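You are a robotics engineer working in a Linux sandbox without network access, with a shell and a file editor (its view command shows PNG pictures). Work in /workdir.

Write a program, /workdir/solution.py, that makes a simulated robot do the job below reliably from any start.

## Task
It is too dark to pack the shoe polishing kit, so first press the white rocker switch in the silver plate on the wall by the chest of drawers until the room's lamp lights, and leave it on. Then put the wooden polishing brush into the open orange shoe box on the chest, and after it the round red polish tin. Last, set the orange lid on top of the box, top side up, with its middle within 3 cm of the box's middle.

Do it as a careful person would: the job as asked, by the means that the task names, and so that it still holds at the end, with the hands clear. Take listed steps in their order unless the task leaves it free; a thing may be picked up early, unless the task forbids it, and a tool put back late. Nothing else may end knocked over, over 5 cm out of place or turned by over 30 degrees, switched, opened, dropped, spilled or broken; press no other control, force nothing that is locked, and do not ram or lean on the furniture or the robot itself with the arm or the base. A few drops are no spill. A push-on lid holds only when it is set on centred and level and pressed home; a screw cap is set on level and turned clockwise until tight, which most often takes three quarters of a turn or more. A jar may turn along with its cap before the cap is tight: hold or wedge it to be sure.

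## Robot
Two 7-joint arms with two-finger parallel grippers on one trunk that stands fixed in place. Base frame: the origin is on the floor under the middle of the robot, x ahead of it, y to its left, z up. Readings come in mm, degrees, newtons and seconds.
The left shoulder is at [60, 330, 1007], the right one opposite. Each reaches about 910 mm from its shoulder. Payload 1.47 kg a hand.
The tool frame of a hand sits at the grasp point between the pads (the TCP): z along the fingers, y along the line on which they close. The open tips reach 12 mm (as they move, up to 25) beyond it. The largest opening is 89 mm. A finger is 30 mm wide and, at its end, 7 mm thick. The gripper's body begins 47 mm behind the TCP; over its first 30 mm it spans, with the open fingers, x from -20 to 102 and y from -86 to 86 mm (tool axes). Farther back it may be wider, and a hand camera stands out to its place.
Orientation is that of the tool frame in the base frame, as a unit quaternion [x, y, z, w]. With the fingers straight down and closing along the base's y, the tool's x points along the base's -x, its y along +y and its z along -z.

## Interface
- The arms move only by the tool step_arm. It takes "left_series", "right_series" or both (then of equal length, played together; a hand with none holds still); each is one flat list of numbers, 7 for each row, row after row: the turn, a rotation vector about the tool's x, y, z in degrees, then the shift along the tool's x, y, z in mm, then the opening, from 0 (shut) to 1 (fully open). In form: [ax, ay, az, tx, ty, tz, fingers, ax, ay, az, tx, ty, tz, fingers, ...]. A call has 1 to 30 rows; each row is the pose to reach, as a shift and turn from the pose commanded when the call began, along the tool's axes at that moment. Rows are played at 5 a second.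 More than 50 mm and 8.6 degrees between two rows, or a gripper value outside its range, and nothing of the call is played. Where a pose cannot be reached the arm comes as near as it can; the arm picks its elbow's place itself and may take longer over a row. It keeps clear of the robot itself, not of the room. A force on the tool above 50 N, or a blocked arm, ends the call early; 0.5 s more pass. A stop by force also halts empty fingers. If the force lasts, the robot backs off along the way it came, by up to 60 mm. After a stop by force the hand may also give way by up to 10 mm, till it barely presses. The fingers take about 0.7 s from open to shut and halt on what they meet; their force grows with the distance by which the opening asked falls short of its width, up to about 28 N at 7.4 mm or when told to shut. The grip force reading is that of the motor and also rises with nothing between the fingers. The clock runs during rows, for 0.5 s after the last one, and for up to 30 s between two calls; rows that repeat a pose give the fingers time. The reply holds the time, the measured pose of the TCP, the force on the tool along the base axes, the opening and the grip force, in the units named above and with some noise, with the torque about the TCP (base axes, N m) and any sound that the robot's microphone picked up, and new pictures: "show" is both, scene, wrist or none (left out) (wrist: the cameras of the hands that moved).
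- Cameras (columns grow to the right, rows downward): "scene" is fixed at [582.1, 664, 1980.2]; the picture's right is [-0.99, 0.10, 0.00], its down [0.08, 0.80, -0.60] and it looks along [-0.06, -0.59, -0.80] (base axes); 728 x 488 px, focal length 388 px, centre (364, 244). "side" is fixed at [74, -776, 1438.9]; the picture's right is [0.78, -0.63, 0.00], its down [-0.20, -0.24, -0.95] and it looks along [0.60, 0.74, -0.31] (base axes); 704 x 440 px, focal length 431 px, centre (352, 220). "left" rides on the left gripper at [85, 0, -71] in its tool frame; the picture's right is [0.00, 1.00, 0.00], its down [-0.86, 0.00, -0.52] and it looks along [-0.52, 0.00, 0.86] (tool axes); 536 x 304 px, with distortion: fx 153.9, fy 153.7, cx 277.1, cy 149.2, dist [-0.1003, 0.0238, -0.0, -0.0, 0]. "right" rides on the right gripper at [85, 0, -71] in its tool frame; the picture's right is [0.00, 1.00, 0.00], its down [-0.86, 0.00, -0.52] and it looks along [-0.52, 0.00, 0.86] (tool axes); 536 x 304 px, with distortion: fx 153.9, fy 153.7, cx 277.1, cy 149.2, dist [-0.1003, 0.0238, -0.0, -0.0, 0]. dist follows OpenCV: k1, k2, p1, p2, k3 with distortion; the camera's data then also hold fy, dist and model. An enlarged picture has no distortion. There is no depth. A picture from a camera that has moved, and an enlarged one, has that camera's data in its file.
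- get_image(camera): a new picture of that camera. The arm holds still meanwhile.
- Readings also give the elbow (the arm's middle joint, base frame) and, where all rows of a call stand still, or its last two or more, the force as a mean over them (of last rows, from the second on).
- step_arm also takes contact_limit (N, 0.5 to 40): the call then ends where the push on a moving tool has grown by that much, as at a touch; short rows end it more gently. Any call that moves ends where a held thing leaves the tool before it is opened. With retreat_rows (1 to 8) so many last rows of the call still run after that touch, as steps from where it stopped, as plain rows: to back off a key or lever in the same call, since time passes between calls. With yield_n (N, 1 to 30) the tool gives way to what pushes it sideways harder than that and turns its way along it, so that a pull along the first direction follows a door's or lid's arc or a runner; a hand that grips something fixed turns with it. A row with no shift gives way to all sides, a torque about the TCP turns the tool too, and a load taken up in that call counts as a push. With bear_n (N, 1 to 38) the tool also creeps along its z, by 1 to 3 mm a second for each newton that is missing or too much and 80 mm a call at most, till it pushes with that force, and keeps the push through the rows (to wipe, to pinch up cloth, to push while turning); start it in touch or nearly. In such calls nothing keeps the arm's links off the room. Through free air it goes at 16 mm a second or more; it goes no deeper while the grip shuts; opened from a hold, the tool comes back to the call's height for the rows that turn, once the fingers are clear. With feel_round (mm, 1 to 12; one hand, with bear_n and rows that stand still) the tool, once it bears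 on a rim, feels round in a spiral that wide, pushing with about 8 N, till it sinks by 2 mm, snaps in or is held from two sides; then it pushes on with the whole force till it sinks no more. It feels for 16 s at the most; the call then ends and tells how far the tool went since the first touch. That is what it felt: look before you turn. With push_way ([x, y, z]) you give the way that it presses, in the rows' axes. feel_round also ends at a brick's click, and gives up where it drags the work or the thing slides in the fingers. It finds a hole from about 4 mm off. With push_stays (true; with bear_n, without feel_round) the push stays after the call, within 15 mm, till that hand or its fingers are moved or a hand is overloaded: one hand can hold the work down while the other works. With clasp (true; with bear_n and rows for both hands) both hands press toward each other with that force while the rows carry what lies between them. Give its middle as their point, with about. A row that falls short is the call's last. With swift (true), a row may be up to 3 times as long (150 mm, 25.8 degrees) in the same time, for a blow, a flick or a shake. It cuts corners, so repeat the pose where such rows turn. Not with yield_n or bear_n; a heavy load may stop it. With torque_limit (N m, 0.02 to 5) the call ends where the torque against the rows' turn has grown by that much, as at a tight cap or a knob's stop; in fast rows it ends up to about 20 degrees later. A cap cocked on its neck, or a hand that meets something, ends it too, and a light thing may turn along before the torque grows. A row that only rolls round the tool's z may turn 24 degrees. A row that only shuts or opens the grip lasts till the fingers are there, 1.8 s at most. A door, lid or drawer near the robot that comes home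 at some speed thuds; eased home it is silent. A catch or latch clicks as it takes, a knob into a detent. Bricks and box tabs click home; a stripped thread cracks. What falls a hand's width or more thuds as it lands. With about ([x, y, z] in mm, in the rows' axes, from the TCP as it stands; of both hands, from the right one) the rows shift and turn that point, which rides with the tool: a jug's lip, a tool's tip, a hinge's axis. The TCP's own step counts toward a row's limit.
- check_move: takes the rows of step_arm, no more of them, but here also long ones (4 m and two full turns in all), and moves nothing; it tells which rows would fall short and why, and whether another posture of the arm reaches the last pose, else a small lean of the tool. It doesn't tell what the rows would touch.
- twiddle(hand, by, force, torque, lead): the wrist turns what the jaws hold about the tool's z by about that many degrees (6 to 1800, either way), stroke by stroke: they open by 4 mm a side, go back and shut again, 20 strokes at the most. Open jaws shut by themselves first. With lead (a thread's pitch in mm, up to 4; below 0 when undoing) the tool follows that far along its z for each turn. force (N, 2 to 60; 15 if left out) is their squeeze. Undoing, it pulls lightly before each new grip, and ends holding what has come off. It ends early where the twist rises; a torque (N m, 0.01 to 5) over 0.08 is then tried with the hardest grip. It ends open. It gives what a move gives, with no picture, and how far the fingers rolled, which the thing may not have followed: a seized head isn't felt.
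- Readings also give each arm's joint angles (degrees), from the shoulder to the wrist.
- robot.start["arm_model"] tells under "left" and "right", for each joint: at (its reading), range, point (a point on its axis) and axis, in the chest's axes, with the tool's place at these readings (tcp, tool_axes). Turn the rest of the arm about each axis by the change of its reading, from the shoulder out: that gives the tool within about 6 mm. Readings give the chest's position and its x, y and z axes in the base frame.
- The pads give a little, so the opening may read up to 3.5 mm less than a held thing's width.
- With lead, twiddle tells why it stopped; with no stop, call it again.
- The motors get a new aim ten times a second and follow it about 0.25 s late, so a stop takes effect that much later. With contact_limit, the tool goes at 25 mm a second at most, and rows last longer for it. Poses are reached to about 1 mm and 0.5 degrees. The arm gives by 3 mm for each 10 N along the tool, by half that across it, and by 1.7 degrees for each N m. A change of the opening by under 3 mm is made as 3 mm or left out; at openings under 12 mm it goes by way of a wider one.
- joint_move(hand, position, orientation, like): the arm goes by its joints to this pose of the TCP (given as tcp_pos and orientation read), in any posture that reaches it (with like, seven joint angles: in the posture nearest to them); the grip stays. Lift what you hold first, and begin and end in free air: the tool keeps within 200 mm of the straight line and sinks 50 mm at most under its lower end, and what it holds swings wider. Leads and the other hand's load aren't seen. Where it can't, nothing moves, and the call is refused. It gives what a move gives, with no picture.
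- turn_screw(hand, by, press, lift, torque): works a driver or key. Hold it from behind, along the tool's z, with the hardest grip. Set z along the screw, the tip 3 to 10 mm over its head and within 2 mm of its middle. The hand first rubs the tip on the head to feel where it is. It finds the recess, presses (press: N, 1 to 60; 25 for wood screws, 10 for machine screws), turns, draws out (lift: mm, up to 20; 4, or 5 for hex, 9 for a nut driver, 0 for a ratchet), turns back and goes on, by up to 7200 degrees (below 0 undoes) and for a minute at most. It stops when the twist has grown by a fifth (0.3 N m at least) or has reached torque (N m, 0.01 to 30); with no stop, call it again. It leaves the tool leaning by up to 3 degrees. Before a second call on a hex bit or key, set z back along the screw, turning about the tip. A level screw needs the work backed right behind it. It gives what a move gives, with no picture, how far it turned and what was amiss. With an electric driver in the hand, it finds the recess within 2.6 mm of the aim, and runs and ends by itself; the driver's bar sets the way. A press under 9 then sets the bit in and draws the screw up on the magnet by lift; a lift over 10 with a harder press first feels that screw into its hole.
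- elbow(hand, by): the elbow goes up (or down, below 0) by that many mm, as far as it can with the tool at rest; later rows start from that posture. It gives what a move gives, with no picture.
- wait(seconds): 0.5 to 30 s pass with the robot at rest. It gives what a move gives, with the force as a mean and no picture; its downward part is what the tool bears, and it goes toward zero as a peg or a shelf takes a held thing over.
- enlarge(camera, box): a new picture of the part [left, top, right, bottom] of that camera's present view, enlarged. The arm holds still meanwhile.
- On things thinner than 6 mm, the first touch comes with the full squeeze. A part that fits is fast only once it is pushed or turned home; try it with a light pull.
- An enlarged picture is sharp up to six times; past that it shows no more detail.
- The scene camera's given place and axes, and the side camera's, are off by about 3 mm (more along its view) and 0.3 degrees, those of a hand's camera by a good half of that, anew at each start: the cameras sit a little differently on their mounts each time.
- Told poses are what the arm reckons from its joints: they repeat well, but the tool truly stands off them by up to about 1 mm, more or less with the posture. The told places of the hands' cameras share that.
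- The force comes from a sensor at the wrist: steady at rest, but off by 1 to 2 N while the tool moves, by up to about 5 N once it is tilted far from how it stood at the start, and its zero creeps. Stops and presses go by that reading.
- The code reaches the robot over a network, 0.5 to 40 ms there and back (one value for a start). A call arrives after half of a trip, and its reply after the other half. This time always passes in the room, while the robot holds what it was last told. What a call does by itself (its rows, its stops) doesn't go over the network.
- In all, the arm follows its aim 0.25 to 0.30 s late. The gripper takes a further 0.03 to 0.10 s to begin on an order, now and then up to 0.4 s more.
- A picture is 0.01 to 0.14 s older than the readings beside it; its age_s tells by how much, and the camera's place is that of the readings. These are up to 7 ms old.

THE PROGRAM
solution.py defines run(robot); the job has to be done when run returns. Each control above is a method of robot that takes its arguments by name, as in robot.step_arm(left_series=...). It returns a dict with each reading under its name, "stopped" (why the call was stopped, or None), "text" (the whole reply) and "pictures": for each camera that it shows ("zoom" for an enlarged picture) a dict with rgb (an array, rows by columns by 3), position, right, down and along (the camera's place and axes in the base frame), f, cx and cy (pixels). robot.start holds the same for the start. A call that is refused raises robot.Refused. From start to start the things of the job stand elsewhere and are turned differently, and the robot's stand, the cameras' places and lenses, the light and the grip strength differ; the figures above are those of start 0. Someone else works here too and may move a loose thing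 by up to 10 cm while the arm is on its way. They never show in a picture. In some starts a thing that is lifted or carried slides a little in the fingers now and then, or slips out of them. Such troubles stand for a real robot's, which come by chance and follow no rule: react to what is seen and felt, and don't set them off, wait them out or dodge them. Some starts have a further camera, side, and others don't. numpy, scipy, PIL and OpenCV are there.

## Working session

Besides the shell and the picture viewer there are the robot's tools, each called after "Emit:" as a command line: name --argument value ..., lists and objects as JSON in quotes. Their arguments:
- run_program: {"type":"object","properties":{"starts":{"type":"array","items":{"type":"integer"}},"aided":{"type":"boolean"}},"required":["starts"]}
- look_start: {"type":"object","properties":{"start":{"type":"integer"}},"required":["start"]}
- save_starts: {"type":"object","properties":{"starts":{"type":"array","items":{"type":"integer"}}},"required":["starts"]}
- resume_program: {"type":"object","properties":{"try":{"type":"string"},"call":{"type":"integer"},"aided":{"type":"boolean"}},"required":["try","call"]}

Start 0 reads:
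time_s: 0.0
left_tcp_pos: [300.2, 109.0, 1347.9]
left_orientation: [-0.004, 1.0, -0.001, 0.0]
left_force: [0.0, 0.0, 0.0]
left_ft_torque: [0.0, 0.0, 0.0]
left_grip_width: 88.8
left_finger_force: 0.1
left_joint angles: [26.9, 1.9, 16.8, 43.3, -0.8, 134.8, -136.4]
left_elbow: [107.0, 289.2, 1298.1]
right_tcp_pos: [258.3, -189.6, 1348.1]
right_orientation: [-0.001, 1.0, 0.0, 0.0]
right_force: [0.0, 0.0, 0.0]
right_ft_torque: [0.0, 0.0, 0.0]
right_grip_width: 88.8
right_finger_force: 0.0
right_joint angles: [53.3, -16.2, -10.5, 62.3, -4.0, 133.5, -139.6]
right_elbow: [48.8, -360.9, 1303.1]
chest position: [0.0, 0.1, 1007.1]
chest axes: [[1.0, 0.0, 0.0], [0.0, 1.0, 0.0], [0.0, 0.0, 1.0]]
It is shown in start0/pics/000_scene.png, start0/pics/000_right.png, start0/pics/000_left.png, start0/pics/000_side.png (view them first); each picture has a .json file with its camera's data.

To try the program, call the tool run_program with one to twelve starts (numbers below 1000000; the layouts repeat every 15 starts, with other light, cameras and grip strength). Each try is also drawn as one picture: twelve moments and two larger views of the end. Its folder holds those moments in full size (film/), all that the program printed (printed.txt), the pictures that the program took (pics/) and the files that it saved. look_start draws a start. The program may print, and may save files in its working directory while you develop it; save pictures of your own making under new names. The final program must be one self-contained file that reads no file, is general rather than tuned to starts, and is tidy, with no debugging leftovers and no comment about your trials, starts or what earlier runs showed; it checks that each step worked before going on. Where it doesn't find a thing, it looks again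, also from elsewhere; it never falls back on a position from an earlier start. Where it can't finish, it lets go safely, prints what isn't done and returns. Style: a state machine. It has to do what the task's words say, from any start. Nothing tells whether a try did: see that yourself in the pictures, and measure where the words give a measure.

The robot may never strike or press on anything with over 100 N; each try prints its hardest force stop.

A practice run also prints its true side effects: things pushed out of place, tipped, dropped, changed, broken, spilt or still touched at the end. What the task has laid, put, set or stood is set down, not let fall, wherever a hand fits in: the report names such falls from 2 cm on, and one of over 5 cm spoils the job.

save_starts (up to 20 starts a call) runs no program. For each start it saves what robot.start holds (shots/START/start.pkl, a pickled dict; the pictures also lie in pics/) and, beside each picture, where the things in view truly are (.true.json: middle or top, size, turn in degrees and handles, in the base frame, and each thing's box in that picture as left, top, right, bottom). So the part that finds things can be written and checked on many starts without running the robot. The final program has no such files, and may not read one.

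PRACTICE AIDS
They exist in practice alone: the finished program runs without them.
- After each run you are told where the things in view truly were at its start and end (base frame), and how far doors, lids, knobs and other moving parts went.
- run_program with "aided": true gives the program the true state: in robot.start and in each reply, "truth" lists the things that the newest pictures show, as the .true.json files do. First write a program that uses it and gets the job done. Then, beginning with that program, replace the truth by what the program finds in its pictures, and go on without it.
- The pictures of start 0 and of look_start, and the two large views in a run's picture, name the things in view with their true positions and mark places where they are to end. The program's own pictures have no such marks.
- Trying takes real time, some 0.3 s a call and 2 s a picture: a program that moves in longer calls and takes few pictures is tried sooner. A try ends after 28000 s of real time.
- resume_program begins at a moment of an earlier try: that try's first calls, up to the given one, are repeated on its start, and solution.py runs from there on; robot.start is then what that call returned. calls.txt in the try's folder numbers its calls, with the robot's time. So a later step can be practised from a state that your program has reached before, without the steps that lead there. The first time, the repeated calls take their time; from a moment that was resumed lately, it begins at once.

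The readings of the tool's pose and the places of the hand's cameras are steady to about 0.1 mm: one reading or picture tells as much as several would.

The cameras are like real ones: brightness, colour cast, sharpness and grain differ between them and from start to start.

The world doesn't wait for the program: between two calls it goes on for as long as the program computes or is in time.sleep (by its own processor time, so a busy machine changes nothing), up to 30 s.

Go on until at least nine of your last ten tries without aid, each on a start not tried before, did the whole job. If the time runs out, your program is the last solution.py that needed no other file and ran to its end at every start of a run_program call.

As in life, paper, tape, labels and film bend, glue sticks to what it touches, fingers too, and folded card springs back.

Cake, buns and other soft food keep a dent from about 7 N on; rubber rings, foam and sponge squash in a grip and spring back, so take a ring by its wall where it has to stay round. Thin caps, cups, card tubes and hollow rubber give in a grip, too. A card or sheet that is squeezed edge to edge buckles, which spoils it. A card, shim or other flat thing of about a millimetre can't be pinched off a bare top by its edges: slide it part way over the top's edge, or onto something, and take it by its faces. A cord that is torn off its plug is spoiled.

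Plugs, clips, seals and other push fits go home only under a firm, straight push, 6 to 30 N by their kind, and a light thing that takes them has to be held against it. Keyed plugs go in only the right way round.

```bash
cd /workdir; ls -laR . | head -50; cat start0/pics/*.json; nproc; free -g; python3 -c "import cv2, scipy, numpy; print(cv2.__version__, scipy.__version__, numpy.__version__)"; pip list 2>/dev/null
```

```text
.:
total 16
drwxr-xr-x  4 agent agent 4096 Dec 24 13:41 .
drwxr-xr-x 22 root  root  4096 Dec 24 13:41 ..
drwxr-xr-x  2 agent agent 4096 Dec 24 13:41 pics
drwxr-xr-x  3 agent agent 4096 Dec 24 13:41 start0

./pics:
total 8
drwxr-xr-x 2 agent agent 4096 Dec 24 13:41 .
drwxr-xr-x 4 agent agent 4096 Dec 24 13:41 ..

./start0:
total 12
drwxr-xr-x 3 agent agent 4096 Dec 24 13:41 .
drwxr-xr-x 4 agent agent 4096 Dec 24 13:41 ..
drwxr-xr-x 2 agent agent 4096 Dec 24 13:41 pics

./start0/pics:
total 1288
drwxr-xr-x 2 agent agent   4096 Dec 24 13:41 .
drwxr-xr-x 3 agent agent   4096 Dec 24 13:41 ..
-rw-r--r-- 1 agent agent    267 Jan  1  1970 000_left.json
-rw-r--r-- 1 agent agent 229343 Jan  1  1970 000_left.png
-rw-r--r-- 1 agent agent    268 Jan  1  1970 000_right.json
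-rw-r--r-- 1 agent agent 217331 Jan  1  1970 000_right.png
-rw-r--r-- 1 agent agent    196 Jan  1  1970 000_scene.json
-rw-r--r-- 1 agent agent 416915 Jan  1  1970 000_scene.png
-rw-r--r-- 1 agent agent    196 Jan  1  1970 000_side.json
-rw-r--r-- 1 agent agent 424481 Jan  1  1970 000_side.png
{"position": [215.4, 108.4, 1418.9], "right": [-0.0066, 1.0, -0.0006], "down": [0.8556, 0.006, 0.5177], "along": [0.5177, 0.0029, -0.8556], "f": 153.9, "cx": 277.1, "cy": 149.2, "fy": 153.7, "dist": [-0.1003, 0.0238, -0.0, -0.0, 0], "model": "radial", "age_s": 0.028}{"position": [173.3, -190.0, 1418.4], "right": [-0.0011, 1.0, 0.0002], "down": [0.8561, 0.0009, 0.5168], "along": [0.5168, 0.0008, -0.8561], "f": 153.9, "cx": 277.1, "cy": 149.2, "fy": 153.7, "dist": [-0.1003, 0.0238, -0.0, -0.0, 0], "model": "radial", "age_s": 0.044}{"position": [582.1, 664.0, 1980.2], "right": [-0.9947, 0.1024, 0.0], "down": [0.0821, 0.7983, -0.5967], "along": [-0.0611, -0.5935, -0.8025], "f": 387.8, "cx": 364.0, "cy": 244.0, "age_s": 0.064}{"position": [74.0, -776.0, 1438.9], "right": [0.7794, -0.6266, 0.0], "down": [-0.1954, -0.2431, -0.9501], "along": [0.5953, 0.7405, -0.3119], "f": 430.7, "cx": 352.0, "cy": 220.0, "age_s": 0.051}2
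               total        used        free      shared  buff/cache   available
Mem:               3           0           3           0           0           3
Swap:              0           0           0
4.12.0 1.16.1 2.3.5
```

View /workdir/start0/pics/000_scene.png

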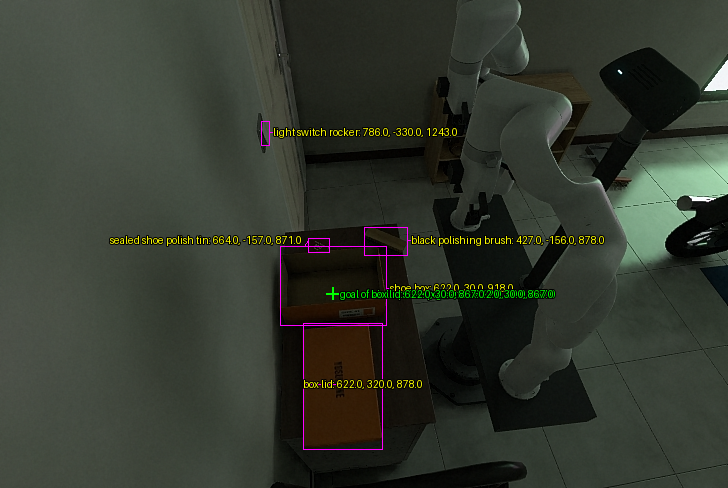

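View /workdir/start0/pics/000_side.png

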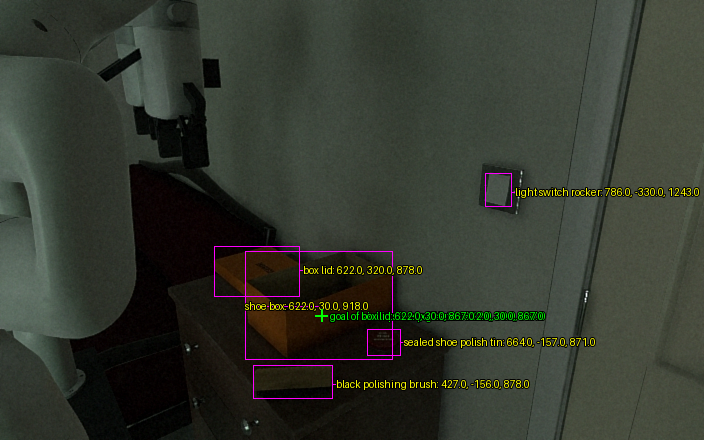

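View /workdir/start0/pics/000_left.png

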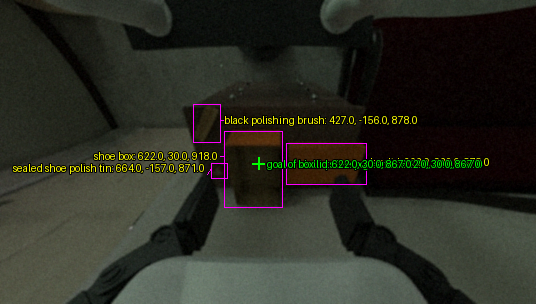

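View /workdir/start0/pics/000_right.png

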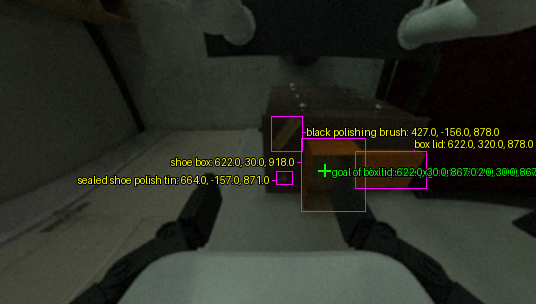

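Emit:
save_starts --starts '[0,1,2,3,4,5,6,7,8,9,10,11,12,13,14,15,16,17,18,19]'

```text
shots/0: start.pkl, pics/000_scene.true.json, pics/000_right.true.json, pics/000_left.true.json, pics/000_side.true.json
shots/1: start.pkl, pics/000_scene.true.json, pics/000_right.true.json, pics/000_left.true.json, pics/000_side.true.json
shots/2: start.pkl, pics/000_scene.true.json, pics/000_right.true.json, pics/000_left.true.json, pics/000_side.true.json
shots/3: start.pkl, pics/000_scene.true.json, pics/000_right.true.json, pics/000_left.true.json, pics/000_side.true.json
shots/4: start.pkl, pics/000_scene.true.json, pics/000_right.true.json, pics/000_left.true.json, pics/000_side.true.json
shots/5: start.pkl, pics/000_scene.true.json, pics/000_right.true.json, pics/000_left.true.json, pics/000_side.true.json
shots/6: start.pkl, pics/000_scene.true.json, pics/000_right.true.json, pics/000_left.true.json, pics/000_side.true.json
shots/7: start.pkl, pics/000_scene.true.json, pics/000_right.true.json, pics/000_left.true.json, pics/000_side.true.json
shots/8: start.pkl, pics/000_scene.true.json, pics/000_right.true.json, pics/000_left.true.json, pics/000_side.true.json
shots/9: start.pkl, pics/000_scene.true.json, pics/000_right.true.json, pics/000_left.true.json, pics/000_side.true.json
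shots/10: start.pkl, pics/000_scene.true.json, pics/000_right.true.json, pics/000_left.true.json, pics/000_side.true.json
shots/11: start.pkl, pics/000_scene.true.json, pics/000_right.true.json, pics/000_left.true.json, pics/000_side.true.json
shots/12: start.pkl, pics/000_scene.true.json, pics/000_right.true.json, pics/000_left.true.json, pics/000_side.true.json
shots/13: start.pkl, pics/000_scene.true.json, pics/000_right.true.json, pics/000_left.true.json, pics/000_side.true.json
shots/14: start.pkl, pics/000_scene.true.json, pics/000_right.true.json, pics/000_left.true.json, pics/000_side.true.json
shots/15: start.pkl, pics/000_scene.true.json, pics/000_right.true.json, pics/000_left.true.json, pics/000_side.true.json
shots/16: start.pkl, pics/000_scene.true.json, pics/000_right.true.json, pics/000_left.true.json, pics/000_side.true.json
shots/17: start.pkl, pics/000_scene.true.json, pics/000_right.true.json, pics/000_left.true.json, pics/000_side.true.json
shots/18: start.pkl, pics/000_scene.true.json, pics/000_right.true.json, pics/000_left.true.json, pics/000_side.true.json
shots/19: start.pkl, pics/000_scene.true.json, pics/000_right.true.json, pics/000_left.true.json, pics/000_side.true.json
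```

```bash
cd /workdir; ls shots/0 shots/0/pics; cat shots/0/pics/000_scene.true.json; echo; python3 -c "
import pickle
s=pickle.load(open('shots/0/start.pkl','rb'))
for k,v in s.items():
    if k=='pictures':
        for c,p in v.items(): print(c,{a:(b.shape if a=='rgb' else b) for a,b in p.items()})
    else: print(k,repr(v))
"
```

```text
shots/0:
pics
start.pkl

shots/0/pics:
000_left.json
000_left.png
000_left.true.json
000_right.json
000_right.png
000_right.true.json
000_scene.json
000_scene.png
000_scene.true.json
000_side.json
000_side.png
000_side.true.json
{"time_s": 0.0, "things": [{"name": "light switch rocker", "centre": [786.0, -330.0, 1243.0], "handles": [[782.0, -330.0, 1223.0]], "moves": "turns", "axis": [0.0, -1.0, 0.0], "pivot": [787.0, -330.0, 1243.0], "now": -7.0, "shut_open": [-7.0, 7.0], "box": [261, 121, 269, 145]}, {"name": "black polishing brush", "centre": [427.0, -156.0, 878.0], "size": [150.0, 46.0, 37.0], "yaw": 146.0, "tilt": 0, "foot_top_z": [860.0, 897.0], "box": [364, 227, 407, 255]}, {"name": "shoe box", "centre": [622.0, 30.0, 918.0], "size": [311.0, 191.0, 116.0], "yaw": 180.0, "tilt": 0, "foot_top_z": [860.0, 976.0], "box": [280, 246, 386, 325]}, {"name": "sealed shoe polish tin", "centre": [664.0, -157.0, 871.0], "size": [74.0, 74.0, 22.0], "yaw": 142.0, "tilt": 0, "foot_top_z": [860.0, 882.0], "box": [308, 238, 329, 252]}, {"name": "box lid", "centre": [622.0, 320.0, 878.0], "size": [319.0, 199.0, 36.0], "yaw": 90.0, "tilt": 0, "foot_top_z": [860.0, 896.0], "box": [303, 323, 382, 449]}]}
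stopped None
text 'time_s: 0.0\nleft_tcp_pos: [300.2, 109.0, 1347.9]\nleft_orientation: [-0.004, 1.0, -0.001, 0.0]\nleft_force: [0.0, 0.0, 0.0]\nleft_ft_torque: [0.0, 0.0, 0.0]\nleft_grip_width: 88.8\nleft_finger_force: 0.1\nleft_joint angles: [26.9, 1.9, 16.8, 43.3, -0.8, 134.8, -136.4]\nleft_elbow: [107.0, 289.2, 1298.1]\nright_tcp_pos: [258.3, -189.6, 1348.1]\nright_orientation: [-0.001, 1.0, 0.0, 0.0]\nright_force: [0.0, 0.0, 0.0]\nright_ft_torque: [0.0, 0.0, 0.0]\nright_grip_width: 88.8\nright_finger_force: 0.0\nright_joint angles: [53.3, -16.2, -10.5, 62.3, -4.0, 133.5, -139.6]\nright_elbow: [48.8, -360.9, 1303.1]\nchest position: [0.0, 0.1, 1007.1]\nchest axes: [[1.0, 0.0, 0.0], [0.0, 1.0, 0.0], [0.0, 0.0, 1.0]]'
time_s 0.0
left_tcp_pos [300.2, 109.0, 1347.9]
left_orientation [-0.004, 1.0, -0.001, 0.0]
left_force [0.0, 0.0, 0.0]
left_ft_torque [0.0, 0.0, 0.0]
left_grip_width 88.8
left_finger_force 0.1
left_joint angles [26.9, 1.9, 16.8, 43.3, -0.8, 134.8, -136.4]
left_elbow [107.0, 289.2, 1298.1]
right_tcp_pos [258.3, -189.6, 1348.1]
right_orientation [-0.001, 1.0, 0.0, 0.0]
right_force [0.0, 0.0, 0.0]
right_ft_torque [0.0, 0.0, 0.0]
right_grip_width 88.8
right_finger_force 0.0
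right_joint angles [53.3, -16.2, -10.5, 62.3, -4.0, 133.5, -139.6]
right_elbow [48.8, -360.9, 1303.1]
chest position [0.0, 0.1, 1007.1]
chest axes [[1.0, 0.0, 0.0], [0.0, 1.0, 0.0], [0.0, 0.0, 1.0]]
scene {'position': array([ 582.1,  664. , 1980.2]), 'right': array([-0.9947,  0.1024,  0.    ]), 'down': array([ 0.0821,  0.7983, -0.5967]), 'along': array([-0.0611, -0.5935, -0.8025]), 'f': 387.8, 'cx': 364.0, 'cy': 244.0, 'age_s': 0.064, 'rgb': (488, 728, 3)}
right {'position': array([ 173.3, -190. , 1418.4]), 'right': array([-1.1e-03,  1.0e+00,  2.0e-04]), 'down': array([0.8561, 0.0009, 0.5168]), 'along': array([ 5.168e-01,  8.000e-04, -8.561e-01]), 'f': 153.9, 'cx': 277.1, 'cy': 149.2, 'fy': 153.7, 'dist': array([-0.1003,  0.0238, -0.    , -0.    ,  0.    ]), 'model': 'radial', 'age_s': 0.044, 'rgb': (304, 536, 3)}
left {'position': array([ 215.4,  108.4, 1418.9]), 'right': array([-6.6e-03,  1.0e+00, -6.0e-04]), 'down': array([0.8556, 0.006 , 0.5177]), 'along': array([ 0.5177,  0.0029, -0.8556]), 'f': 153.9, 'cx': 277.1, 'cy': 149.2, 'fy': 153.7, 'dist': array([-0.1003,  0.0238, -0.    , -0.    ,  0.    ]), 'model': 'radial', 'age_s': 0.028, 'rgb': (304, 536, 3)}
side {'position': array([  74. , -776. , 1438.9]), 'right': array([ 0.7794, -0.6266,  0.    ]), 'down': array([-0.1954, -0.2431, -0.9501]), 'along': array([ 0.5953,  0.7405, -0.3119]), 'f': 430.7, 'cx': 352.0, 'cy': 220.0, 'age_s': 0.051, 'rgb': (440, 704, 3)}
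arm_model {'left': {'at': [26.93, 1.9, 16.81, 43.32, -0.77, 134.79, -136.42], 'range': [[-175.0, 175.0], [-116.0, 118.0], [-175.0, 175.0], [-3.0, 181.0], [-175.0, 175.0], [-95.0, 178.0], [-175.0, 175.0]], 'point': [[60.0, 330.0, 0.0], [60.0, 330.0, 0.0], [68.7, 325.6, 292.8], [106.6, 289.3, 291.2], [244.5, 161.3, 587.7], [244.5, 161.3, 587.7], [300.0, 109.2, 490.8]], 'axis': [[0.0, 0.0, -1.0], [0.4529, 0.8915, 0.0], [-0.0296, 0.015, -0.9994], [0.6913, 0.7226, -0.0096], [-0.5169, 0.4851, -0.7053], [0.6844, 0.7291, -0.0001], [-0.0008, 0.0009, 1.0]], 'slides': [False, False, False, False, False, False, False], 'tcp': [300.1, 109.1, 341.0], 'tool_axes': [[-1.0, -0.0067, -0.0008], [-0.0067, 1.0, -0.0009], [0.0008, -0.0009, -1.0]]}, 'right': {'at': [53.29, -16.17, -10.46, 62.3, -4.01, 133.54, -139.58], 'range': [[-175.0, 175.0], [-116.0, 118.0], [-175.0, 175.0], [-3.0, 181.0], [-175.0, 175.0], [-95.0, 178.0], [-175.0, 175.0]], 'point': [[60.0, -330.0, 0.0], [60.0, -330.0, 0.0], [11.2, -395.4, 281.4], [48.5, -361.3, 295.8], [200.3, -238.9, 587.8], [200.3, -238.9, 587.8], [258.2, -189.5, 490.8]], 'axis': [[0.0, 0.0, 1.0], [-0.8016, 0.5978, 0.0], [-0.1665, -0.2232, 0.9605], [-0.6841, 0.7276, 0.0505], [0.5513, 0.4705, 0.689], [-0.6491, 0.7607, -0.0001], [0.0002, 0.0, -1.0]], 'slides': [False, False, False, False, False, False, False], 'tcp': [258.2, -189.6, 341.0], 'tool_axes': [[-1.0, -0.0009, -0.0002], [-0.0009, 1.0, 0.0], [0.0002, 0.0, -1.0]]}}
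```

```bash
cd /workdir; cat > ov.py <<'E'
import pickle, json, glob, sys
import numpy as np
for i in range(20):
    s=pickle.load(open(f'shots/{i}/start.pkl','rb'))
    th={}
    for f in glob.glob(f'shots/{i}/pics/*.true.json'):
        for t in json.load(open(f))['things']: th[t['name']]=t
    print('==',i,list(s['pictures']), s['left_tcp_pos'], s['right_tcp_pos'], s['chest position'], s['pictures']['scene']['position'], s['pictures']['scene']['along'],s['pictures']['scene']['f'],s['pictures']['scene']['rgb'].shape, s['pictures']['left']['f'], s['pictures']['left']['rgb'].shape)
    for n,t in sorted(th.items()):
        print('   ',n,{k:v for k,v in t.items() if k not in('name','box','moves')})
E
python3 ov.py
```

```text
== 0 ['scene', 'right', 'left', 'side'] [300.2, 109.0, 1347.9] [258.3, -189.6, 1348.1] [0.0, 0.1, 1007.1] [ 582.1  664.  1980.2] [-0.0611 -0.5935 -0.8025] 387.8 (488, 728, 3) 153.9 (304, 536, 3)
    black polishing brush {'centre': [427.0, -156.0, 878.0], 'size': [150.0, 46.0, 37.0], 'yaw': 146.0, 'tilt': 0, 'foot_top_z': [860.0, 897.0]}
    box lid {'centre': [622.0, 320.0, 878.0], 'size': [319.0, 199.0, 36.0], 'yaw': 90.0, 'tilt': 0, 'foot_top_z': [860.0, 896.0]}
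    light switch rocker {'centre': [786.0, -330.0, 1243.0], 'handles': [[782.0, -330.0, 1223.0]], 'axis': [0.0, -1.0, 0.0], 'pivot': [787.0, -330.0, 1243.0], 'now': -7.0, 'shut_open': [-7.0, 7.0]}
    sealed shoe polish tin {'centre': [664.0, -157.0, 871.0], 'size': [74.0, 74.0, 22.0], 'yaw': 142.0, 'tilt': 0, 'foot_top_z': [860.0, 882.0]}
    shoe box {'centre': [622.0, 30.0, 918.0], 'size': [311.0, 191.0, 116.0], 'yaw': 180.0, 'tilt': 0, 'foot_top_z': [860.0, 976.0]}
== 1 ['scene', 'right', 'left', 'side'] [310.6, 79.2, 1346.2] [232.8, -568.2, 1347.5] [-0.0, 0.0, 1007.0] [ 421.6 -836.  1864.2] [ 0.0625  0.6916 -0.7196] 670.4 (488, 728, 3) 153.9 (304, 536, 3)
    black polishing brush {'centre': [437.0, -212.0, 878.0], 'size': [150.0, 46.0, 37.0], 'yaw': 161.0, 'tilt': 0, 'foot_top_z': [860.0, 897.0]}
    box lid {'centre': [512.0, 320.0, 878.0], 'size': [319.0, 199.0, 36.0], 'yaw': 90.0, 'tilt': 0, 'foot_top_z': [860.0, 896.0]}
    light switch rocker {'centre': [686.0, -330.0, 1243.0], 'handles': [[682.0, -330.0, 1223.0]], 'axis': [0.0, -1.0, 0.0], 'pivot': [687.0, -330.0, 1243.0], 'now': -7.0, 'shut_open': [-7.0, 7.0]}
    sealed shoe polish tin {'centre': [646.0, -210.0, 871.0], 'size': [74.0, 74.0, 22.0], 'yaw': -145.0, 'tilt': 0, 'foot_top_z': [860.0, 882.0]}
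    shoe box {'centre': [467.0, 16.0, 918.0], 'size': [311.0, 191.0, 116.0], 'yaw': -167.0, 'tilt': 0, 'foot_top_z': [860.0, 976.0]}
== 2 ['scene', 'right', 'left', 'side'] [305.7, 96.8, 1347.4] [263.8, -541.4, 1347.6] [-0.1, -0.0, 1006.9] [ 543.4 -895.4 1774.2] [-0.097   0.7727 -0.6273] 670.4 (488, 728, 3) 153.9 (304, 536, 3)
    black polishing brush {'centre': [594.0, -119.0, 878.0], 'size': [150.0, 46.0, 37.0], 'yaw': -82.0, 'tilt': 0, 'foot_top_z': [860.0, 897.0]}
    box lid {'centre': [631.0, 370.0, 878.0], 'size': [319.0, 199.0, 36.0], 'yaw': 90.0, 'tilt': 0, 'foot_top_z': [860.0, 896.0]}
    light switch rocker {'centre': [786.0, -280.0, 1243.0], 'handles': [[782.0, -280.0, 1223.0]], 'axis': [0.0, -1.0, 0.0], 'pivot': [787.0, -280.0, 1243.0], 'now': -7.0, 'shut_open': [-7.0, 7.0]}
    sealed shoe polish tin {'centre': [739.0, -97.0, 871.0], 'size': [74.0, 74.0, 22.0], 'yaw': -129.0, 'tilt': 0, 'foot_top_z': [860.0, 882.0]}
    shoe box {'centre': [631.0, 80.0, 918.0], 'size': [311.0, 191.0, 116.0], 'yaw': 180.0, 'tilt': 0, 'foot_top_z': [860.0, 976.0]}
== 3 ['scene', 'right', 'left', 'side'] [303.0, 104.6, 1347.7] [273.0, -532.0, 1348.1] [-0.0, 0.1, 1007.1] [ 260.5  601.5 2013.5] [ 0.2213 -0.5268 -0.8207] 384.2 (488, 728, 3) 153.9 (304, 536, 3)
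    black polishing brush {'centre': [426.0, 100.0, 878.0], 'size': [150.0, 46.0, 37.0], 'yaw': 78.0, 'tilt': 0, 'foot_top_z': [860.0, 897.0]}
    box lid {'centre': [598.0, 370.0, 878.0], 'size': [319.0, 199.0, 36.0], 'yaw': 90.0, 'tilt': 0, 'foot_top_z': [860.0, 896.0]}
    light switch rocker {'centre': [786.0, -280.0, 1243.0], 'handles': [[782.0, -280.0, 1223.0]], 'axis': [0.0, -1.0, 0.0], 'pivot': [787.0, -280.0, 1243.0], 'now': -7.0, 'shut_open': [-7.0, 7.0]}
    sealed shoe polish tin {'centre': [714.0, -119.0, 871.0], 'size': [74.0, 74.0, 22.0], 'yaw': 26.0, 'tilt': 0, 'foot_top_z': [860.0, 882.0]}
    shoe box {'centre': [635.0, 86.0, 918.0], 'size': [311.0, 191.0, 116.0], 'yaw': 179.0, 'tilt': 0, 'foot_top_z': [860.0, 976.0]}
== 4 ['scene', 'right', 'left', 'side'] [294.4, 126.3, 1347.8] [274.2, -164.9, 1347.9] [-0.1, -0.1, 1006.8] [ 360.8 -451.3 1970.1] [ 0.2463  0.4253 -0.8709] 670.4 (488, 728, 3) 153.9 (304, 536, 3)
    black polishing brush {'centre': [531.0, -73.0, 878.0], 'size': [150.0, 46.0, 37.0], 'yaw': 12.0, 'tilt': 0, 'foot_top_z': [860.0, 897.0]}
    box lid {'centre': [536.0, 370.0, 878.0], 'size': [319.0, 199.0, 36.0], 'yaw': 90.0, 'tilt': 0, 'foot_top_z': [860.0, 896.0]}
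    light switch rocker {'centre': [786.0, -280.0, 1243.0], 'handles': [[782.0, -280.0, 1223.0]], 'axis': [0.0, -1.0, 0.0], 'pivot': [787.0, -280.0, 1243.0], 'now': -7.0, 'shut_open': [-7.0, 7.0]}
    sealed shoe polish tin {'centre': [697.0, -156.0, 871.0], 'size': [74.0, 74.0, 22.0], 'yaw': 85.0, 'tilt': 0, 'foot_top_z': [860.0, 882.0]}
    shoe box {'centre': [536.0, 80.0, 918.0], 'size': [311.0, 191.0, 116.0], 'yaw': -180.0, 'tilt': 0, 'foot_top_z': [860.0, 976.0]}
== 5 ['scene', 'right', 'left', 'side'] [433.7, 329.3, 1229.3] [234.2, -566.3, 1347.5] [-0.0, 0.2, 1007.1] [  42.9 -473.7 2033.9] [ 0.4291  0.3261 -0.8424] 670.4 (488, 728, 3) 153.9 (304, 536, 3)
    black polishing brush {'centre': [391.0, -196.0, 878.0], 'size': [150.0, 46.0, 37.0], 'yaw': -132.0, 'tilt': 0, 'foot_top_z': [860.0, 897.0]}
    box lid {'centre': [550.0, 320.0, 878.0], 'size': [319.0, 199.0, 36.0], 'yaw': 90.0, 'tilt': 0, 'foot_top_z': [860.0, 896.0]}
    light switch rocker {'centre': [736.0, -330.0, 1243.0], 'handles': [[732.0, -330.0, 1223.0]], 'axis': [0.0, -1.0, 0.0], 'pivot': [737.0, -330.0, 1243.0], 'now': -7.0, 'shut_open': [-7.0, 7.0]}
    sealed shoe polish tin {'centre': [536.0, -214.0, 871.0], 'size': [74.0, 74.0, 22.0], 'yaw': 113.0, 'tilt': 0, 'foot_top_z': [860.0, 882.0]}
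    shoe box {'centre': [541.0, 14.0, 918.0], 'size': [311.0, 191.0, 116.0], 'yaw': -3.0, 'tilt': 0, 'foot_top_z': [860.0, 976.0]}
== 6 ['scene', 'right', 'left', 'side'] [327.4, 330.3, 1230.0] [243.6, -558.8, 1348.2] [0.1, 0.1, 1007.1] [ 531.9  574.8 2042.3] [ 0.0167 -0.5235 -0.8519] 382.6 (488, 728, 3) 153.9 (304, 536, 3)
    black polishing brush {'centre': [499.0, -189.0, 878.0], 'size': [150.0, 46.0, 37.0], 'yaw': 102.0, 'tilt': 0, 'foot_top_z': [860.0, 897.0]}
    box lid {'centre': [613.0, 320.0, 878.0], 'size': [319.0, 199.0, 36.0], 'yaw': 90.0, 'tilt': 0, 'foot_top_z': [860.0, 896.0]}
    light switch rocker {'centre': [786.0, -330.0, 1243.0], 'handles': [[782.0, -330.0, 1223.0]], 'axis': [0.0, -1.0, 0.0], 'pivot': [787.0, -330.0, 1243.0], 'now': -7.0, 'shut_open': [-7.0, 7.0]}
    sealed shoe polish tin {'centre': [656.0, -166.0, 871.0], 'size': [74.0, 74.0, 22.0], 'yaw': 56.0, 'tilt': 0, 'foot_top_z': [860.0, 882.0]}
    shoe box {'centre': [613.0, 30.0, 918.0], 'size': [311.0, 191.0, 116.0], 'yaw': 180.0, 'tilt': 0, 'foot_top_z': [860.0, 976.0]}
== 7 ['scene', 'right', 'left', 'side'] [327.0, 329.9, 1229.6] [239.4, -563.4, 1347.3] [-0.1, -0.0, 1006.9] [ 511.9 -896.9 1809.3] [-0.0624  0.7398 -0.6699] 670.4 (488, 728, 3) 153.9 (304, 536, 3)
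    black polishing brush {'centre': [461.0, -200.0, 878.0], 'size': [150.0, 46.0, 37.0], 'yaw': -158.0, 'tilt': 0, 'foot_top_z': [860.0, 897.0]}
    box lid {'centre': [524.0, 320.0, 878.0], 'size': [319.0, 199.0, 36.0], 'yaw': 90.0, 'tilt': 0, 'foot_top_z': [860.0, 896.0]}
    light switch rocker {'centre': [786.0, -330.0, 1243.0], 'handles': [[782.0, -330.0, 1223.0]], 'axis': [0.0, -1.0, 0.0], 'pivot': [787.0, -330.0, 1243.0], 'now': -7.0, 'shut_open': [-7.0, 7.0]}
    sealed shoe polish tin {'centre': [636.0, -199.0, 871.0], 'size': [74.0, 74.0, 22.0], 'yaw': 107.0, 'tilt': 0, 'foot_top_z': [860.0, 882.0]}
    shoe box {'centre': [524.0, 30.0, 918.0], 'size': [311.0, 191.0, 116.0], 'yaw': 180.0, 'tilt': 0, 'foot_top_z': [860.0, 976.0]}
== 8 ['scene', 'right', 'left', 'side'] [302.9, 103.3, 1348.1] [261.0, -545.1, 1347.9] [0.2, -0.0, 1006.9] [  77.2  643.5 1904.3] [ 0.4159 -0.539  -0.7325] 391.4 (488, 728, 3) 153.9 (304, 536, 3)
    black polishing brush {'centre': [448.0, -155.0, 878.0], 'size': [150.0, 46.0, 37.0], 'yaw': 28.0, 'tilt': 0, 'foot_top_z': [860.0, 897.0]}
    box lid {'centre': [522.0, 370.0, 878.0], 'size': [319.0, 199.0, 36.0], 'yaw': 90.0, 'tilt': 0, 'foot_top_z': [860.0, 896.0]}
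    light switch rocker {'centre': [786.0, -280.0, 1243.0], 'handles': [[782.0, -280.0, 1223.0]], 'axis': [0.0, -1.0, 0.0], 'pivot': [787.0, -280.0, 1243.0], 'now': -7.0, 'shut_open': [-7.0, 7.0]}
    sealed shoe polish tin {'centre': [597.0, -100.0, 871.0], 'size': [74.0, 74.0, 22.0], 'yaw': 93.0, 'tilt': 0, 'foot_top_z': [860.0, 882.0]}
    shoe box {'centre': [522.0, 80.0, 918.0], 'size': [311.0, 191.0, 116.0], 'yaw': -180.0, 'tilt': 0, 'foot_top_z': [860.0, 976.0]}
== 9 ['scene', 'right', 'left', 'side'] [295.7, 123.6, 1347.7] [263.9, -540.3, 1348.3] [-0.1, 0.1, 1007.1] [  437.1 -1206.   1930.4] [ 0.1163  0.8158 -0.5666] 670.4 (488, 728, 3) 153.9 (304, 536, 3)
    black polishing brush {'centre': [593.0, -120.0, 878.0], 'size': [150.0, 46.0, 37.0], 'yaw': -167.0, 'tilt': 0, 'foot_top_z': [860.0, 897.0]}
    box lid {'centre': [610.0, 370.0, 878.0], 'size': [319.0, 199.0, 36.0], 'yaw': 90.0, 'tilt': 0, 'foot_top_z': [860.0, 896.0]}
    light switch rocker {'centre': [786.0, -280.0, 1243.0], 'handles': [[782.0, -280.0, 1223.0]], 'axis': [0.0, -1.0, 0.0], 'pivot': [787.0, -280.0, 1243.0], 'now': -7.0, 'shut_open': [-7.0, 7.0]}
    sealed shoe polish tin {'centre': [739.0, -86.0, 871.0], 'size': [74.0, 74.0, 22.0], 'yaw': 10.0, 'tilt': 0, 'foot_top_z': [860.0, 882.0]}
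    shoe box {'centre': [610.0, 80.0, 918.0], 'size': [311.0, 191.0, 116.0], 'yaw': -180.0, 'tilt': 0, 'foot_top_z': [860.0, 976.0]}
== 10 ['scene', 'right', 'left', 'side'] [284.6, 146.7, 1347.9] [276.8, -528.1, 1347.7] [-0.1, 0.0, 1006.7] [  495.8 -1141.8  1994.5] [-0.0226  0.7817 -0.6232] 670.4 (488, 728, 3) 153.9 (304, 536, 3)
    black polishing brush {'centre': [455.0, -69.0, 878.0], 'size': [150.0, 46.0, 37.0], 'yaw': -138.0, 'tilt': 0, 'foot_top_z': [860.0, 897.0]}
    box lid {'centre': [586.0, 420.0, 878.0], 'size': [319.0, 199.0, 36.0], 'yaw': 90.0, 'tilt': 0, 'foot_top_z': [860.0, 896.0]}
    light switch rocker {'centre': [736.0, -230.0, 1243.0], 'handles': [[732.0, -230.0, 1223.0]], 'axis': [0.0, -1.0, 0.0], 'pivot': [737.0, -230.0, 1243.0], 'now': -7.0, 'shut_open': [-7.0, 7.0]}
    sealed shoe polish tin {'centre': [689.0, -113.0, 871.0], 'size': [74.0, 74.0, 22.0], 'yaw': -172.0, 'tilt': 0, 'foot_top_z': [860.0, 882.0]}
    shoe box {'centre': [586.0, 130.0, 918.0], 'size': [311.0, 191.0, 116.0], 'yaw': 180.0, 'tilt': 0, 'foot_top_z': [860.0, 976.0]}
== 11 ['scene', 'right', 'left', 'side'] [309.2, 83.2, 1347.4] [261.7, -543.6, 1347.7] [0.0, 0.1, 1007.0] [ 473.3 -897.4 1754.6] [-0.0349  0.7975 -0.6022] 670.4 (488, 728, 3) 153.9 (304, 536, 3)
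    black polishing brush {'centre': [404.0, -139.0, 878.0], 'size': [150.0, 46.0, 37.0], 'yaw': -23.0, 'tilt': 0, 'foot_top_z': [860.0, 897.0]}
    box lid {'centre': [567.0, 370.0, 878.0], 'size': [319.0, 199.0, 36.0], 'yaw': 90.0, 'tilt': 0, 'foot_top_z': [860.0, 896.0]}
    light switch rocker {'centre': [736.0, -280.0, 1243.0], 'handles': [[732.0, -280.0, 1223.0]], 'axis': [0.0, -1.0, 0.0], 'pivot': [737.0, -280.0, 1243.0], 'now': -7.0, 'shut_open': [-7.0, 7.0]}
    sealed shoe polish tin {'centre': [548.0, -86.0, 871.0], 'size': [74.0, 74.0, 22.0], 'yaw': 160.0, 'tilt': 0, 'foot_top_z': [860.0, 882.0]}
    shoe box {'centre': [567.0, 80.0, 918.0], 'size': [311.0, 191.0, 116.0], 'yaw': 180.0, 'tilt': 0, 'foot_top_z': [860.0, 976.0]}
== 12 ['scene', 'right', 'left', 'side'] [307.8, 88.1, 1348.0] [236.7, -564.8, 1347.5] [-0.1, -0.0, 1007.1] [ 572.2 -814.6 1882.4] [-0.1856  0.6405 -0.7452] 670.4 (488, 728, 3) 153.9 (304, 536, 3)
    black polishing brush {'centre': [422.0, -177.0, 878.0], 'size': [150.0, 46.0, 37.0], 'yaw': -131.0, 'tilt': 0, 'foot_top_z': [860.0, 897.0]}
    box lid {'centre': [497.0, 320.0, 878.0], 'size': [319.0, 199.0, 36.0], 'yaw': 90.0, 'tilt': 0, 'foot_top_z': [860.0, 896.0]}
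    light switch rocker {'centre': [736.0, -330.0, 1243.0], 'handles': [[732.0, -330.0, 1223.0]], 'axis': [0.0, -1.0, 0.0], 'pivot': [737.0, -330.0, 1243.0], 'now': -7.0, 'shut_open': [-7.0, 7.0]}
    sealed shoe polish tin {'centre': [585.0, -211.0, 871.0], 'size': [74.0, 74.0, 22.0], 'yaw': 69.0, 'tilt': 0, 'foot_top_z': [860.0, 882.0]}
    shoe box {'centre': [497.0, 30.0, 918.0], 'size': [311.0, 191.0, 116.0], 'yaw': 180.0, 'tilt': 0, 'foot_top_z': [860.0, 976.0]}
== 13 ['scene', 'right', 'left', 'side'] [304.6, 101.7, 1348.0] [264.7, -540.6, 1347.7] [0.1, -0.2, 1007.1] [ 319.1  661.1 1984.1] [ 0.1147 -0.5676 -0.8153] 374.2 (488, 728, 3) 153.9 (304, 536, 3)
    black polishing brush {'centre': [301.0, 9.0, 878.0], 'size': [150.0, 46.0, 37.0], 'yaw': 74.0, 'tilt': 0, 'foot_top_z': [860.0, 897.0]}
    box lid {'centre': [545.0, 370.0, 878.0], 'size': [319.0, 199.0, 36.0], 'yaw': 90.0, 'tilt': 0, 'foot_top_z': [860.0, 896.0]}
    light switch rocker {'centre': [686.0, -280.0, 1243.0], 'handles': [[682.0, -280.0, 1223.0]], 'axis': [0.0, -1.0, 0.0], 'pivot': [687.0, -280.0, 1243.0], 'now': -7.0, 'shut_open': [-7.0, 7.0]}
    sealed shoe polish tin {'centre': [597.0, -161.0, 871.0], 'size': [74.0, 74.0, 22.0], 'yaw': 81.0, 'tilt': 0, 'foot_top_z': [860.0, 882.0]}
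    shoe box {'centre': [544.0, 80.0, 918.0], 'size': [311.0, 191.0, 116.0], 'yaw': -180.0, 'tilt': 0, 'foot_top_z': [860.0, 976.0]}
== 14 ['scene', 'right', 'left', 'side'] [327.0, 330.2, 1229.1] [238.0, -563.5, 1347.4] [0.0, -0.1, 1007.0] [ 632.2 -696.9 1994.8] [-0.2729  0.4699 -0.8395] 670.4 (488, 728, 3) 153.9 (304, 536, 3)
    black polishing brush {'centre': [419.0, -215.0, 878.0], 'size': [150.0, 46.0, 37.0], 'yaw': 5.0, 'tilt': 0, 'foot_top_z': [860.0, 897.0]}
    box lid {'centre': [578.0, 320.0, 878.0], 'size': [319.0, 199.0, 36.0], 'yaw': 90.0, 'tilt': 0, 'foot_top_z': [860.0, 896.0]}
    light switch rocker {'centre': [736.0, -330.0, 1243.0], 'handles': [[732.0, -330.0, 1223.0]], 'axis': [0.0, -1.0, 0.0], 'pivot': [737.0, -330.0, 1243.0], 'now': -7.0, 'shut_open': [-7.0, 7.0]}
    sealed shoe polish tin {'centre': [704.0, -179.0, 871.0], 'size': [74.0, 74.0, 22.0], 'yaw': 167.0, 'tilt': 0, 'foot_top_z': [860.0, 882.0]}
    shoe box {'centre': [521.0, 16.0, 918.0], 'size': [311.0, 191.0, 116.0], 'yaw': -11.0, 'tilt': 0, 'foot_top_z': [860.0, 976.0]}
== 15 ['scene', 'right', 'left', 'side'] [302.0, 104.0, 1348.0] [264.7, -180.8, 1348.1] [-0.1, -0.1, 1006.9] [ 525.5 -803.1 1646.7] [ 0.0176  0.8166 -0.577 ] 646.3 (488, 728, 3) 153.9 (304, 536, 3)
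    black polishing brush {'centre': [427.0, -156.0, 878.0], 'size': [150.0, 46.0, 37.0], 'yaw': 146.0, 'tilt': 0, 'foot_top_z': [860.0, 897.0]}
    box lid {'centre': [622.0, 320.0, 878.0], 'size': [319.0, 199.0, 36.0], 'yaw': 90.0, 'tilt': 0, 'foot_top_z': [860.0, 896.0]}
    light switch rocker {'centre': [786.0, -330.0, 1243.0], 'handles': [[782.0, -330.0, 1223.0]], 'axis': [0.0, -1.0, 0.0], 'pivot': [787.0, -330.0, 1243.0], 'now': -7.0, 'shut_open': [-7.0, 7.0]}
    sealed shoe polish tin {'centre': [664.0, -157.0, 871.0], 'size': [74.0, 74.0, 22.0], 'yaw': 142.0, 'tilt': 0, 'foot_top_z': [860.0, 882.0]}
    shoe box {'centre': [622.0, 30.0, 918.0], 'size': [311.0, 191.0, 116.0], 'yaw': -180.0, 'tilt': 0, 'foot_top_z': [860.0, 976.0]}
== 16 ['scene', 'right', 'left', 'side'] [434.1, 329.9, 1229.1] [232.4, -567.8, 1347.8] [0.1, -0.1, 1007.0] [ 435.3 -918.8 1754.2] [-0.0294  0.7768 -0.629 ] 670.4 (488, 728, 3) 153.9 (304, 536, 3)
    black polishing brush {'centre': [437.0, -212.0, 878.0], 'size': [150.0, 46.0, 37.0], 'yaw': 161.0, 'tilt': 0, 'foot_top_z': [860.0, 897.0]}
    box lid {'centre': [512.0, 320.0, 878.0], 'size': [319.0, 199.0, 36.0], 'yaw': 90.0, 'tilt': 0, 'foot_top_z': [860.0, 896.0]}
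    light switch rocker {'centre': [686.0, -330.0, 1243.0], 'handles': [[682.0, -330.0, 1223.0]], 'axis': [0.0, -1.0, 0.0], 'pivot': [687.0, -330.0, 1243.0], 'now': -7.0, 'shut_open': [-7.0, 7.0]}
    sealed shoe polish tin {'centre': [646.0, -210.0, 871.0], 'size': [74.0, 74.0, 22.0], 'yaw': -145.0, 'tilt': 0, 'foot_top_z': [860.0, 882.0]}
    shoe box {'centre': [467.0, 16.0, 918.0], 'size': [311.0, 191.0, 116.0], 'yaw': -167.0, 'tilt': 0, 'foot_top_z': [860.0, 976.0]}
== 17 ['scene', 'right', 'left', 'side'] [289.7, 135.6, 1347.6] [263.8, -540.9, 1347.8] [0.0, -0.1, 1007.0] [ 367.9 -702.1 1976.3] [ 0.227   0.5909 -0.7742] 670.4 (488, 728, 3) 153.9 (304, 536, 3)
    black polishing brush {'centre': [594.0, -119.0, 878.0], 'size': [150.0, 46.0, 37.0], 'yaw': -82.0, 'tilt': 0, 'foot_top_z': [860.0, 897.0]}
    box lid {'centre': [631.0, 370.0, 878.0], 'size': [319.0, 199.0, 36.0], 'yaw': 90.0, 'tilt': 0, 'foot_top_z': [860.0, 896.0]}
    light switch rocker {'centre': [786.0, -280.0, 1243.0], 'handles': [[782.0, -280.0, 1223.0]], 'axis': [0.0, -1.0, 0.0], 'pivot': [787.0, -280.0, 1243.0], 'now': -7.0, 'shut_open': [-7.0, 7.0]}
    sealed shoe polish tin {'centre': [739.0, -97.0, 871.0], 'size': [74.0, 74.0, 22.0], 'yaw': -129.0, 'tilt': 0, 'foot_top_z': [860.0, 882.0]}
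    shoe box {'centre': [631.0, 80.0, 918.0], 'size': [311.0, 191.0, 116.0], 'yaw': 180.0, 'tilt': 0, 'foot_top_z': [860.0, 976.0]}
== 18 ['scene', 'right', 'left', 'side'] [287.0, 142.7, 1347.7] [273.4, -532.3, 1347.6] [0.1, -0.1, 1007.0] [ 636.  -769.1 1908.7] [-0.2257  0.6519 -0.7239] 658.8 (488, 728, 3) 153.9 (304, 536, 3)
    black polishing brush {'centre': [426.0, 100.0, 878.0], 'size': [150.0, 46.0, 37.0], 'yaw': 78.0, 'tilt': 0, 'foot_top_z': [860.0, 897.0]}
    box lid {'centre': [598.0, 370.0, 878.0], 'size': [319.0, 199.0, 36.0], 'yaw': 90.0, 'tilt': 0, 'foot_top_z': [860.0, 896.0]}
    light switch rocker {'centre': [786.0, -280.0, 1243.0], 'handles': [[782.0, -280.0, 1223.0]], 'axis': [0.0, -1.0, 0.0], 'pivot': [787.0, -280.0, 1243.0], 'now': -7.0, 'shut_open': [-7.0, 7.0]}
    sealed shoe polish tin {'centre': [714.0, -119.0, 871.0], 'size': [74.0, 74.0, 22.0], 'yaw': 26.0, 'tilt': 0, 'foot_top_z': [860.0, 882.0]}
    shoe box {'centre': [635.0, 86.0, 918.0], 'size': [311.0, 191.0, 116.0], 'yaw': 179.0, 'tilt': 0, 'foot_top_z': [860.0, 976.0]}
== 19 ['scene', 'right', 'left', 'side'] [297.0, 120.8, 1347.9] [262.4, -543.2, 1347.8] [-0.0, -0.0, 1007.0] [ 550.6 -905.5 1759. ] [-0.108   0.7783 -0.6185] 670.4 (488, 728, 3) 153.9 (304, 536, 3)
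    black polishing brush {'centre': [531.0, -73.0, 878.0], 'size': [150.0, 46.0, 37.0], 'yaw': 12.0, 'tilt': 0, 'foot_top_z': [860.0, 897.0]}
    box lid {'centre': [536.0, 370.0, 878.0], 'size': [319.0, 199.0, 36.0], 'yaw': 90.0, 'tilt': 0, 'foot_top_z': [860.0, 896.0]}
    light switch rocker {'centre': [786.0, -280.0, 1243.0], 'handles': [[782.0, -280.0, 1223.0]], 'axis': [0.0, -1.0, 0.0], 'pivot': [787.0, -280.0, 1243.0], 'now': -7.0, 'shut_open': [-7.0, 7.0]}
    sealed shoe polish tin {'centre': [697.0, -156.0, 871.0], 'size': [74.0, 74.0, 22.0], 'yaw': 85.0, 'tilt': 0, 'foot_top_z': [860.0, 882.0]}
    shoe box {'centre': [536.0, 80.0, 918.0], 'size': [311.0, 191.0, 116.0], 'yaw': -180.0, 'tilt': 0, 'foot_top_z': [860.0, 976.0]}
```

```bash
cd /workdir; cat > mont.py <<'E'
import pickle, sys, cv2, numpy as np
def gain(im):
    im=im.astype(np.float32); g=np.percentile(im,95); return np.clip(255*(im/g*0.8)**0.8,0,255).astype(np.uint8)
def mont(ims,cols,scale=1):
    h=max(i.shape[0] for i in ims); w=max(i.shape[1] for i in ims)
    rows=(len(ims)+cols-1)//cols
    out=np.zeros((rows*h,cols*w,3),np.uint8)
    for k,i in enumerate(ims): out[k//cols*h:k//cols*h+i.shape[0],k%cols*w:k%cols*w+i.shape[1]]=i
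    return cv2.resize(out,None,fx=scale,fy=scale,interpolation=cv2.INTER_AREA if scale<1 else cv2.INTER_CUBIC)
if __name__=='__main__':
    ims=[gain(pickle.load(open(f'shots/{i}/start.pkl','rb'))['pictures']['scene']['rgb']) for i in range(12)]
    cv2.imwrite('m.png',mont(ims,3,0.8)[...,::-1])
    ims=[gain(pickle.load(open(f'shots/{i}/start.pkl','rb'))['pictures']['side']['rgb']) for i in range(6)]
    cv2.imwrite('m2.png',mont(ims,3,0.8)[...,::-1])
E
python3 mont.py
```

```text
(no output)
```

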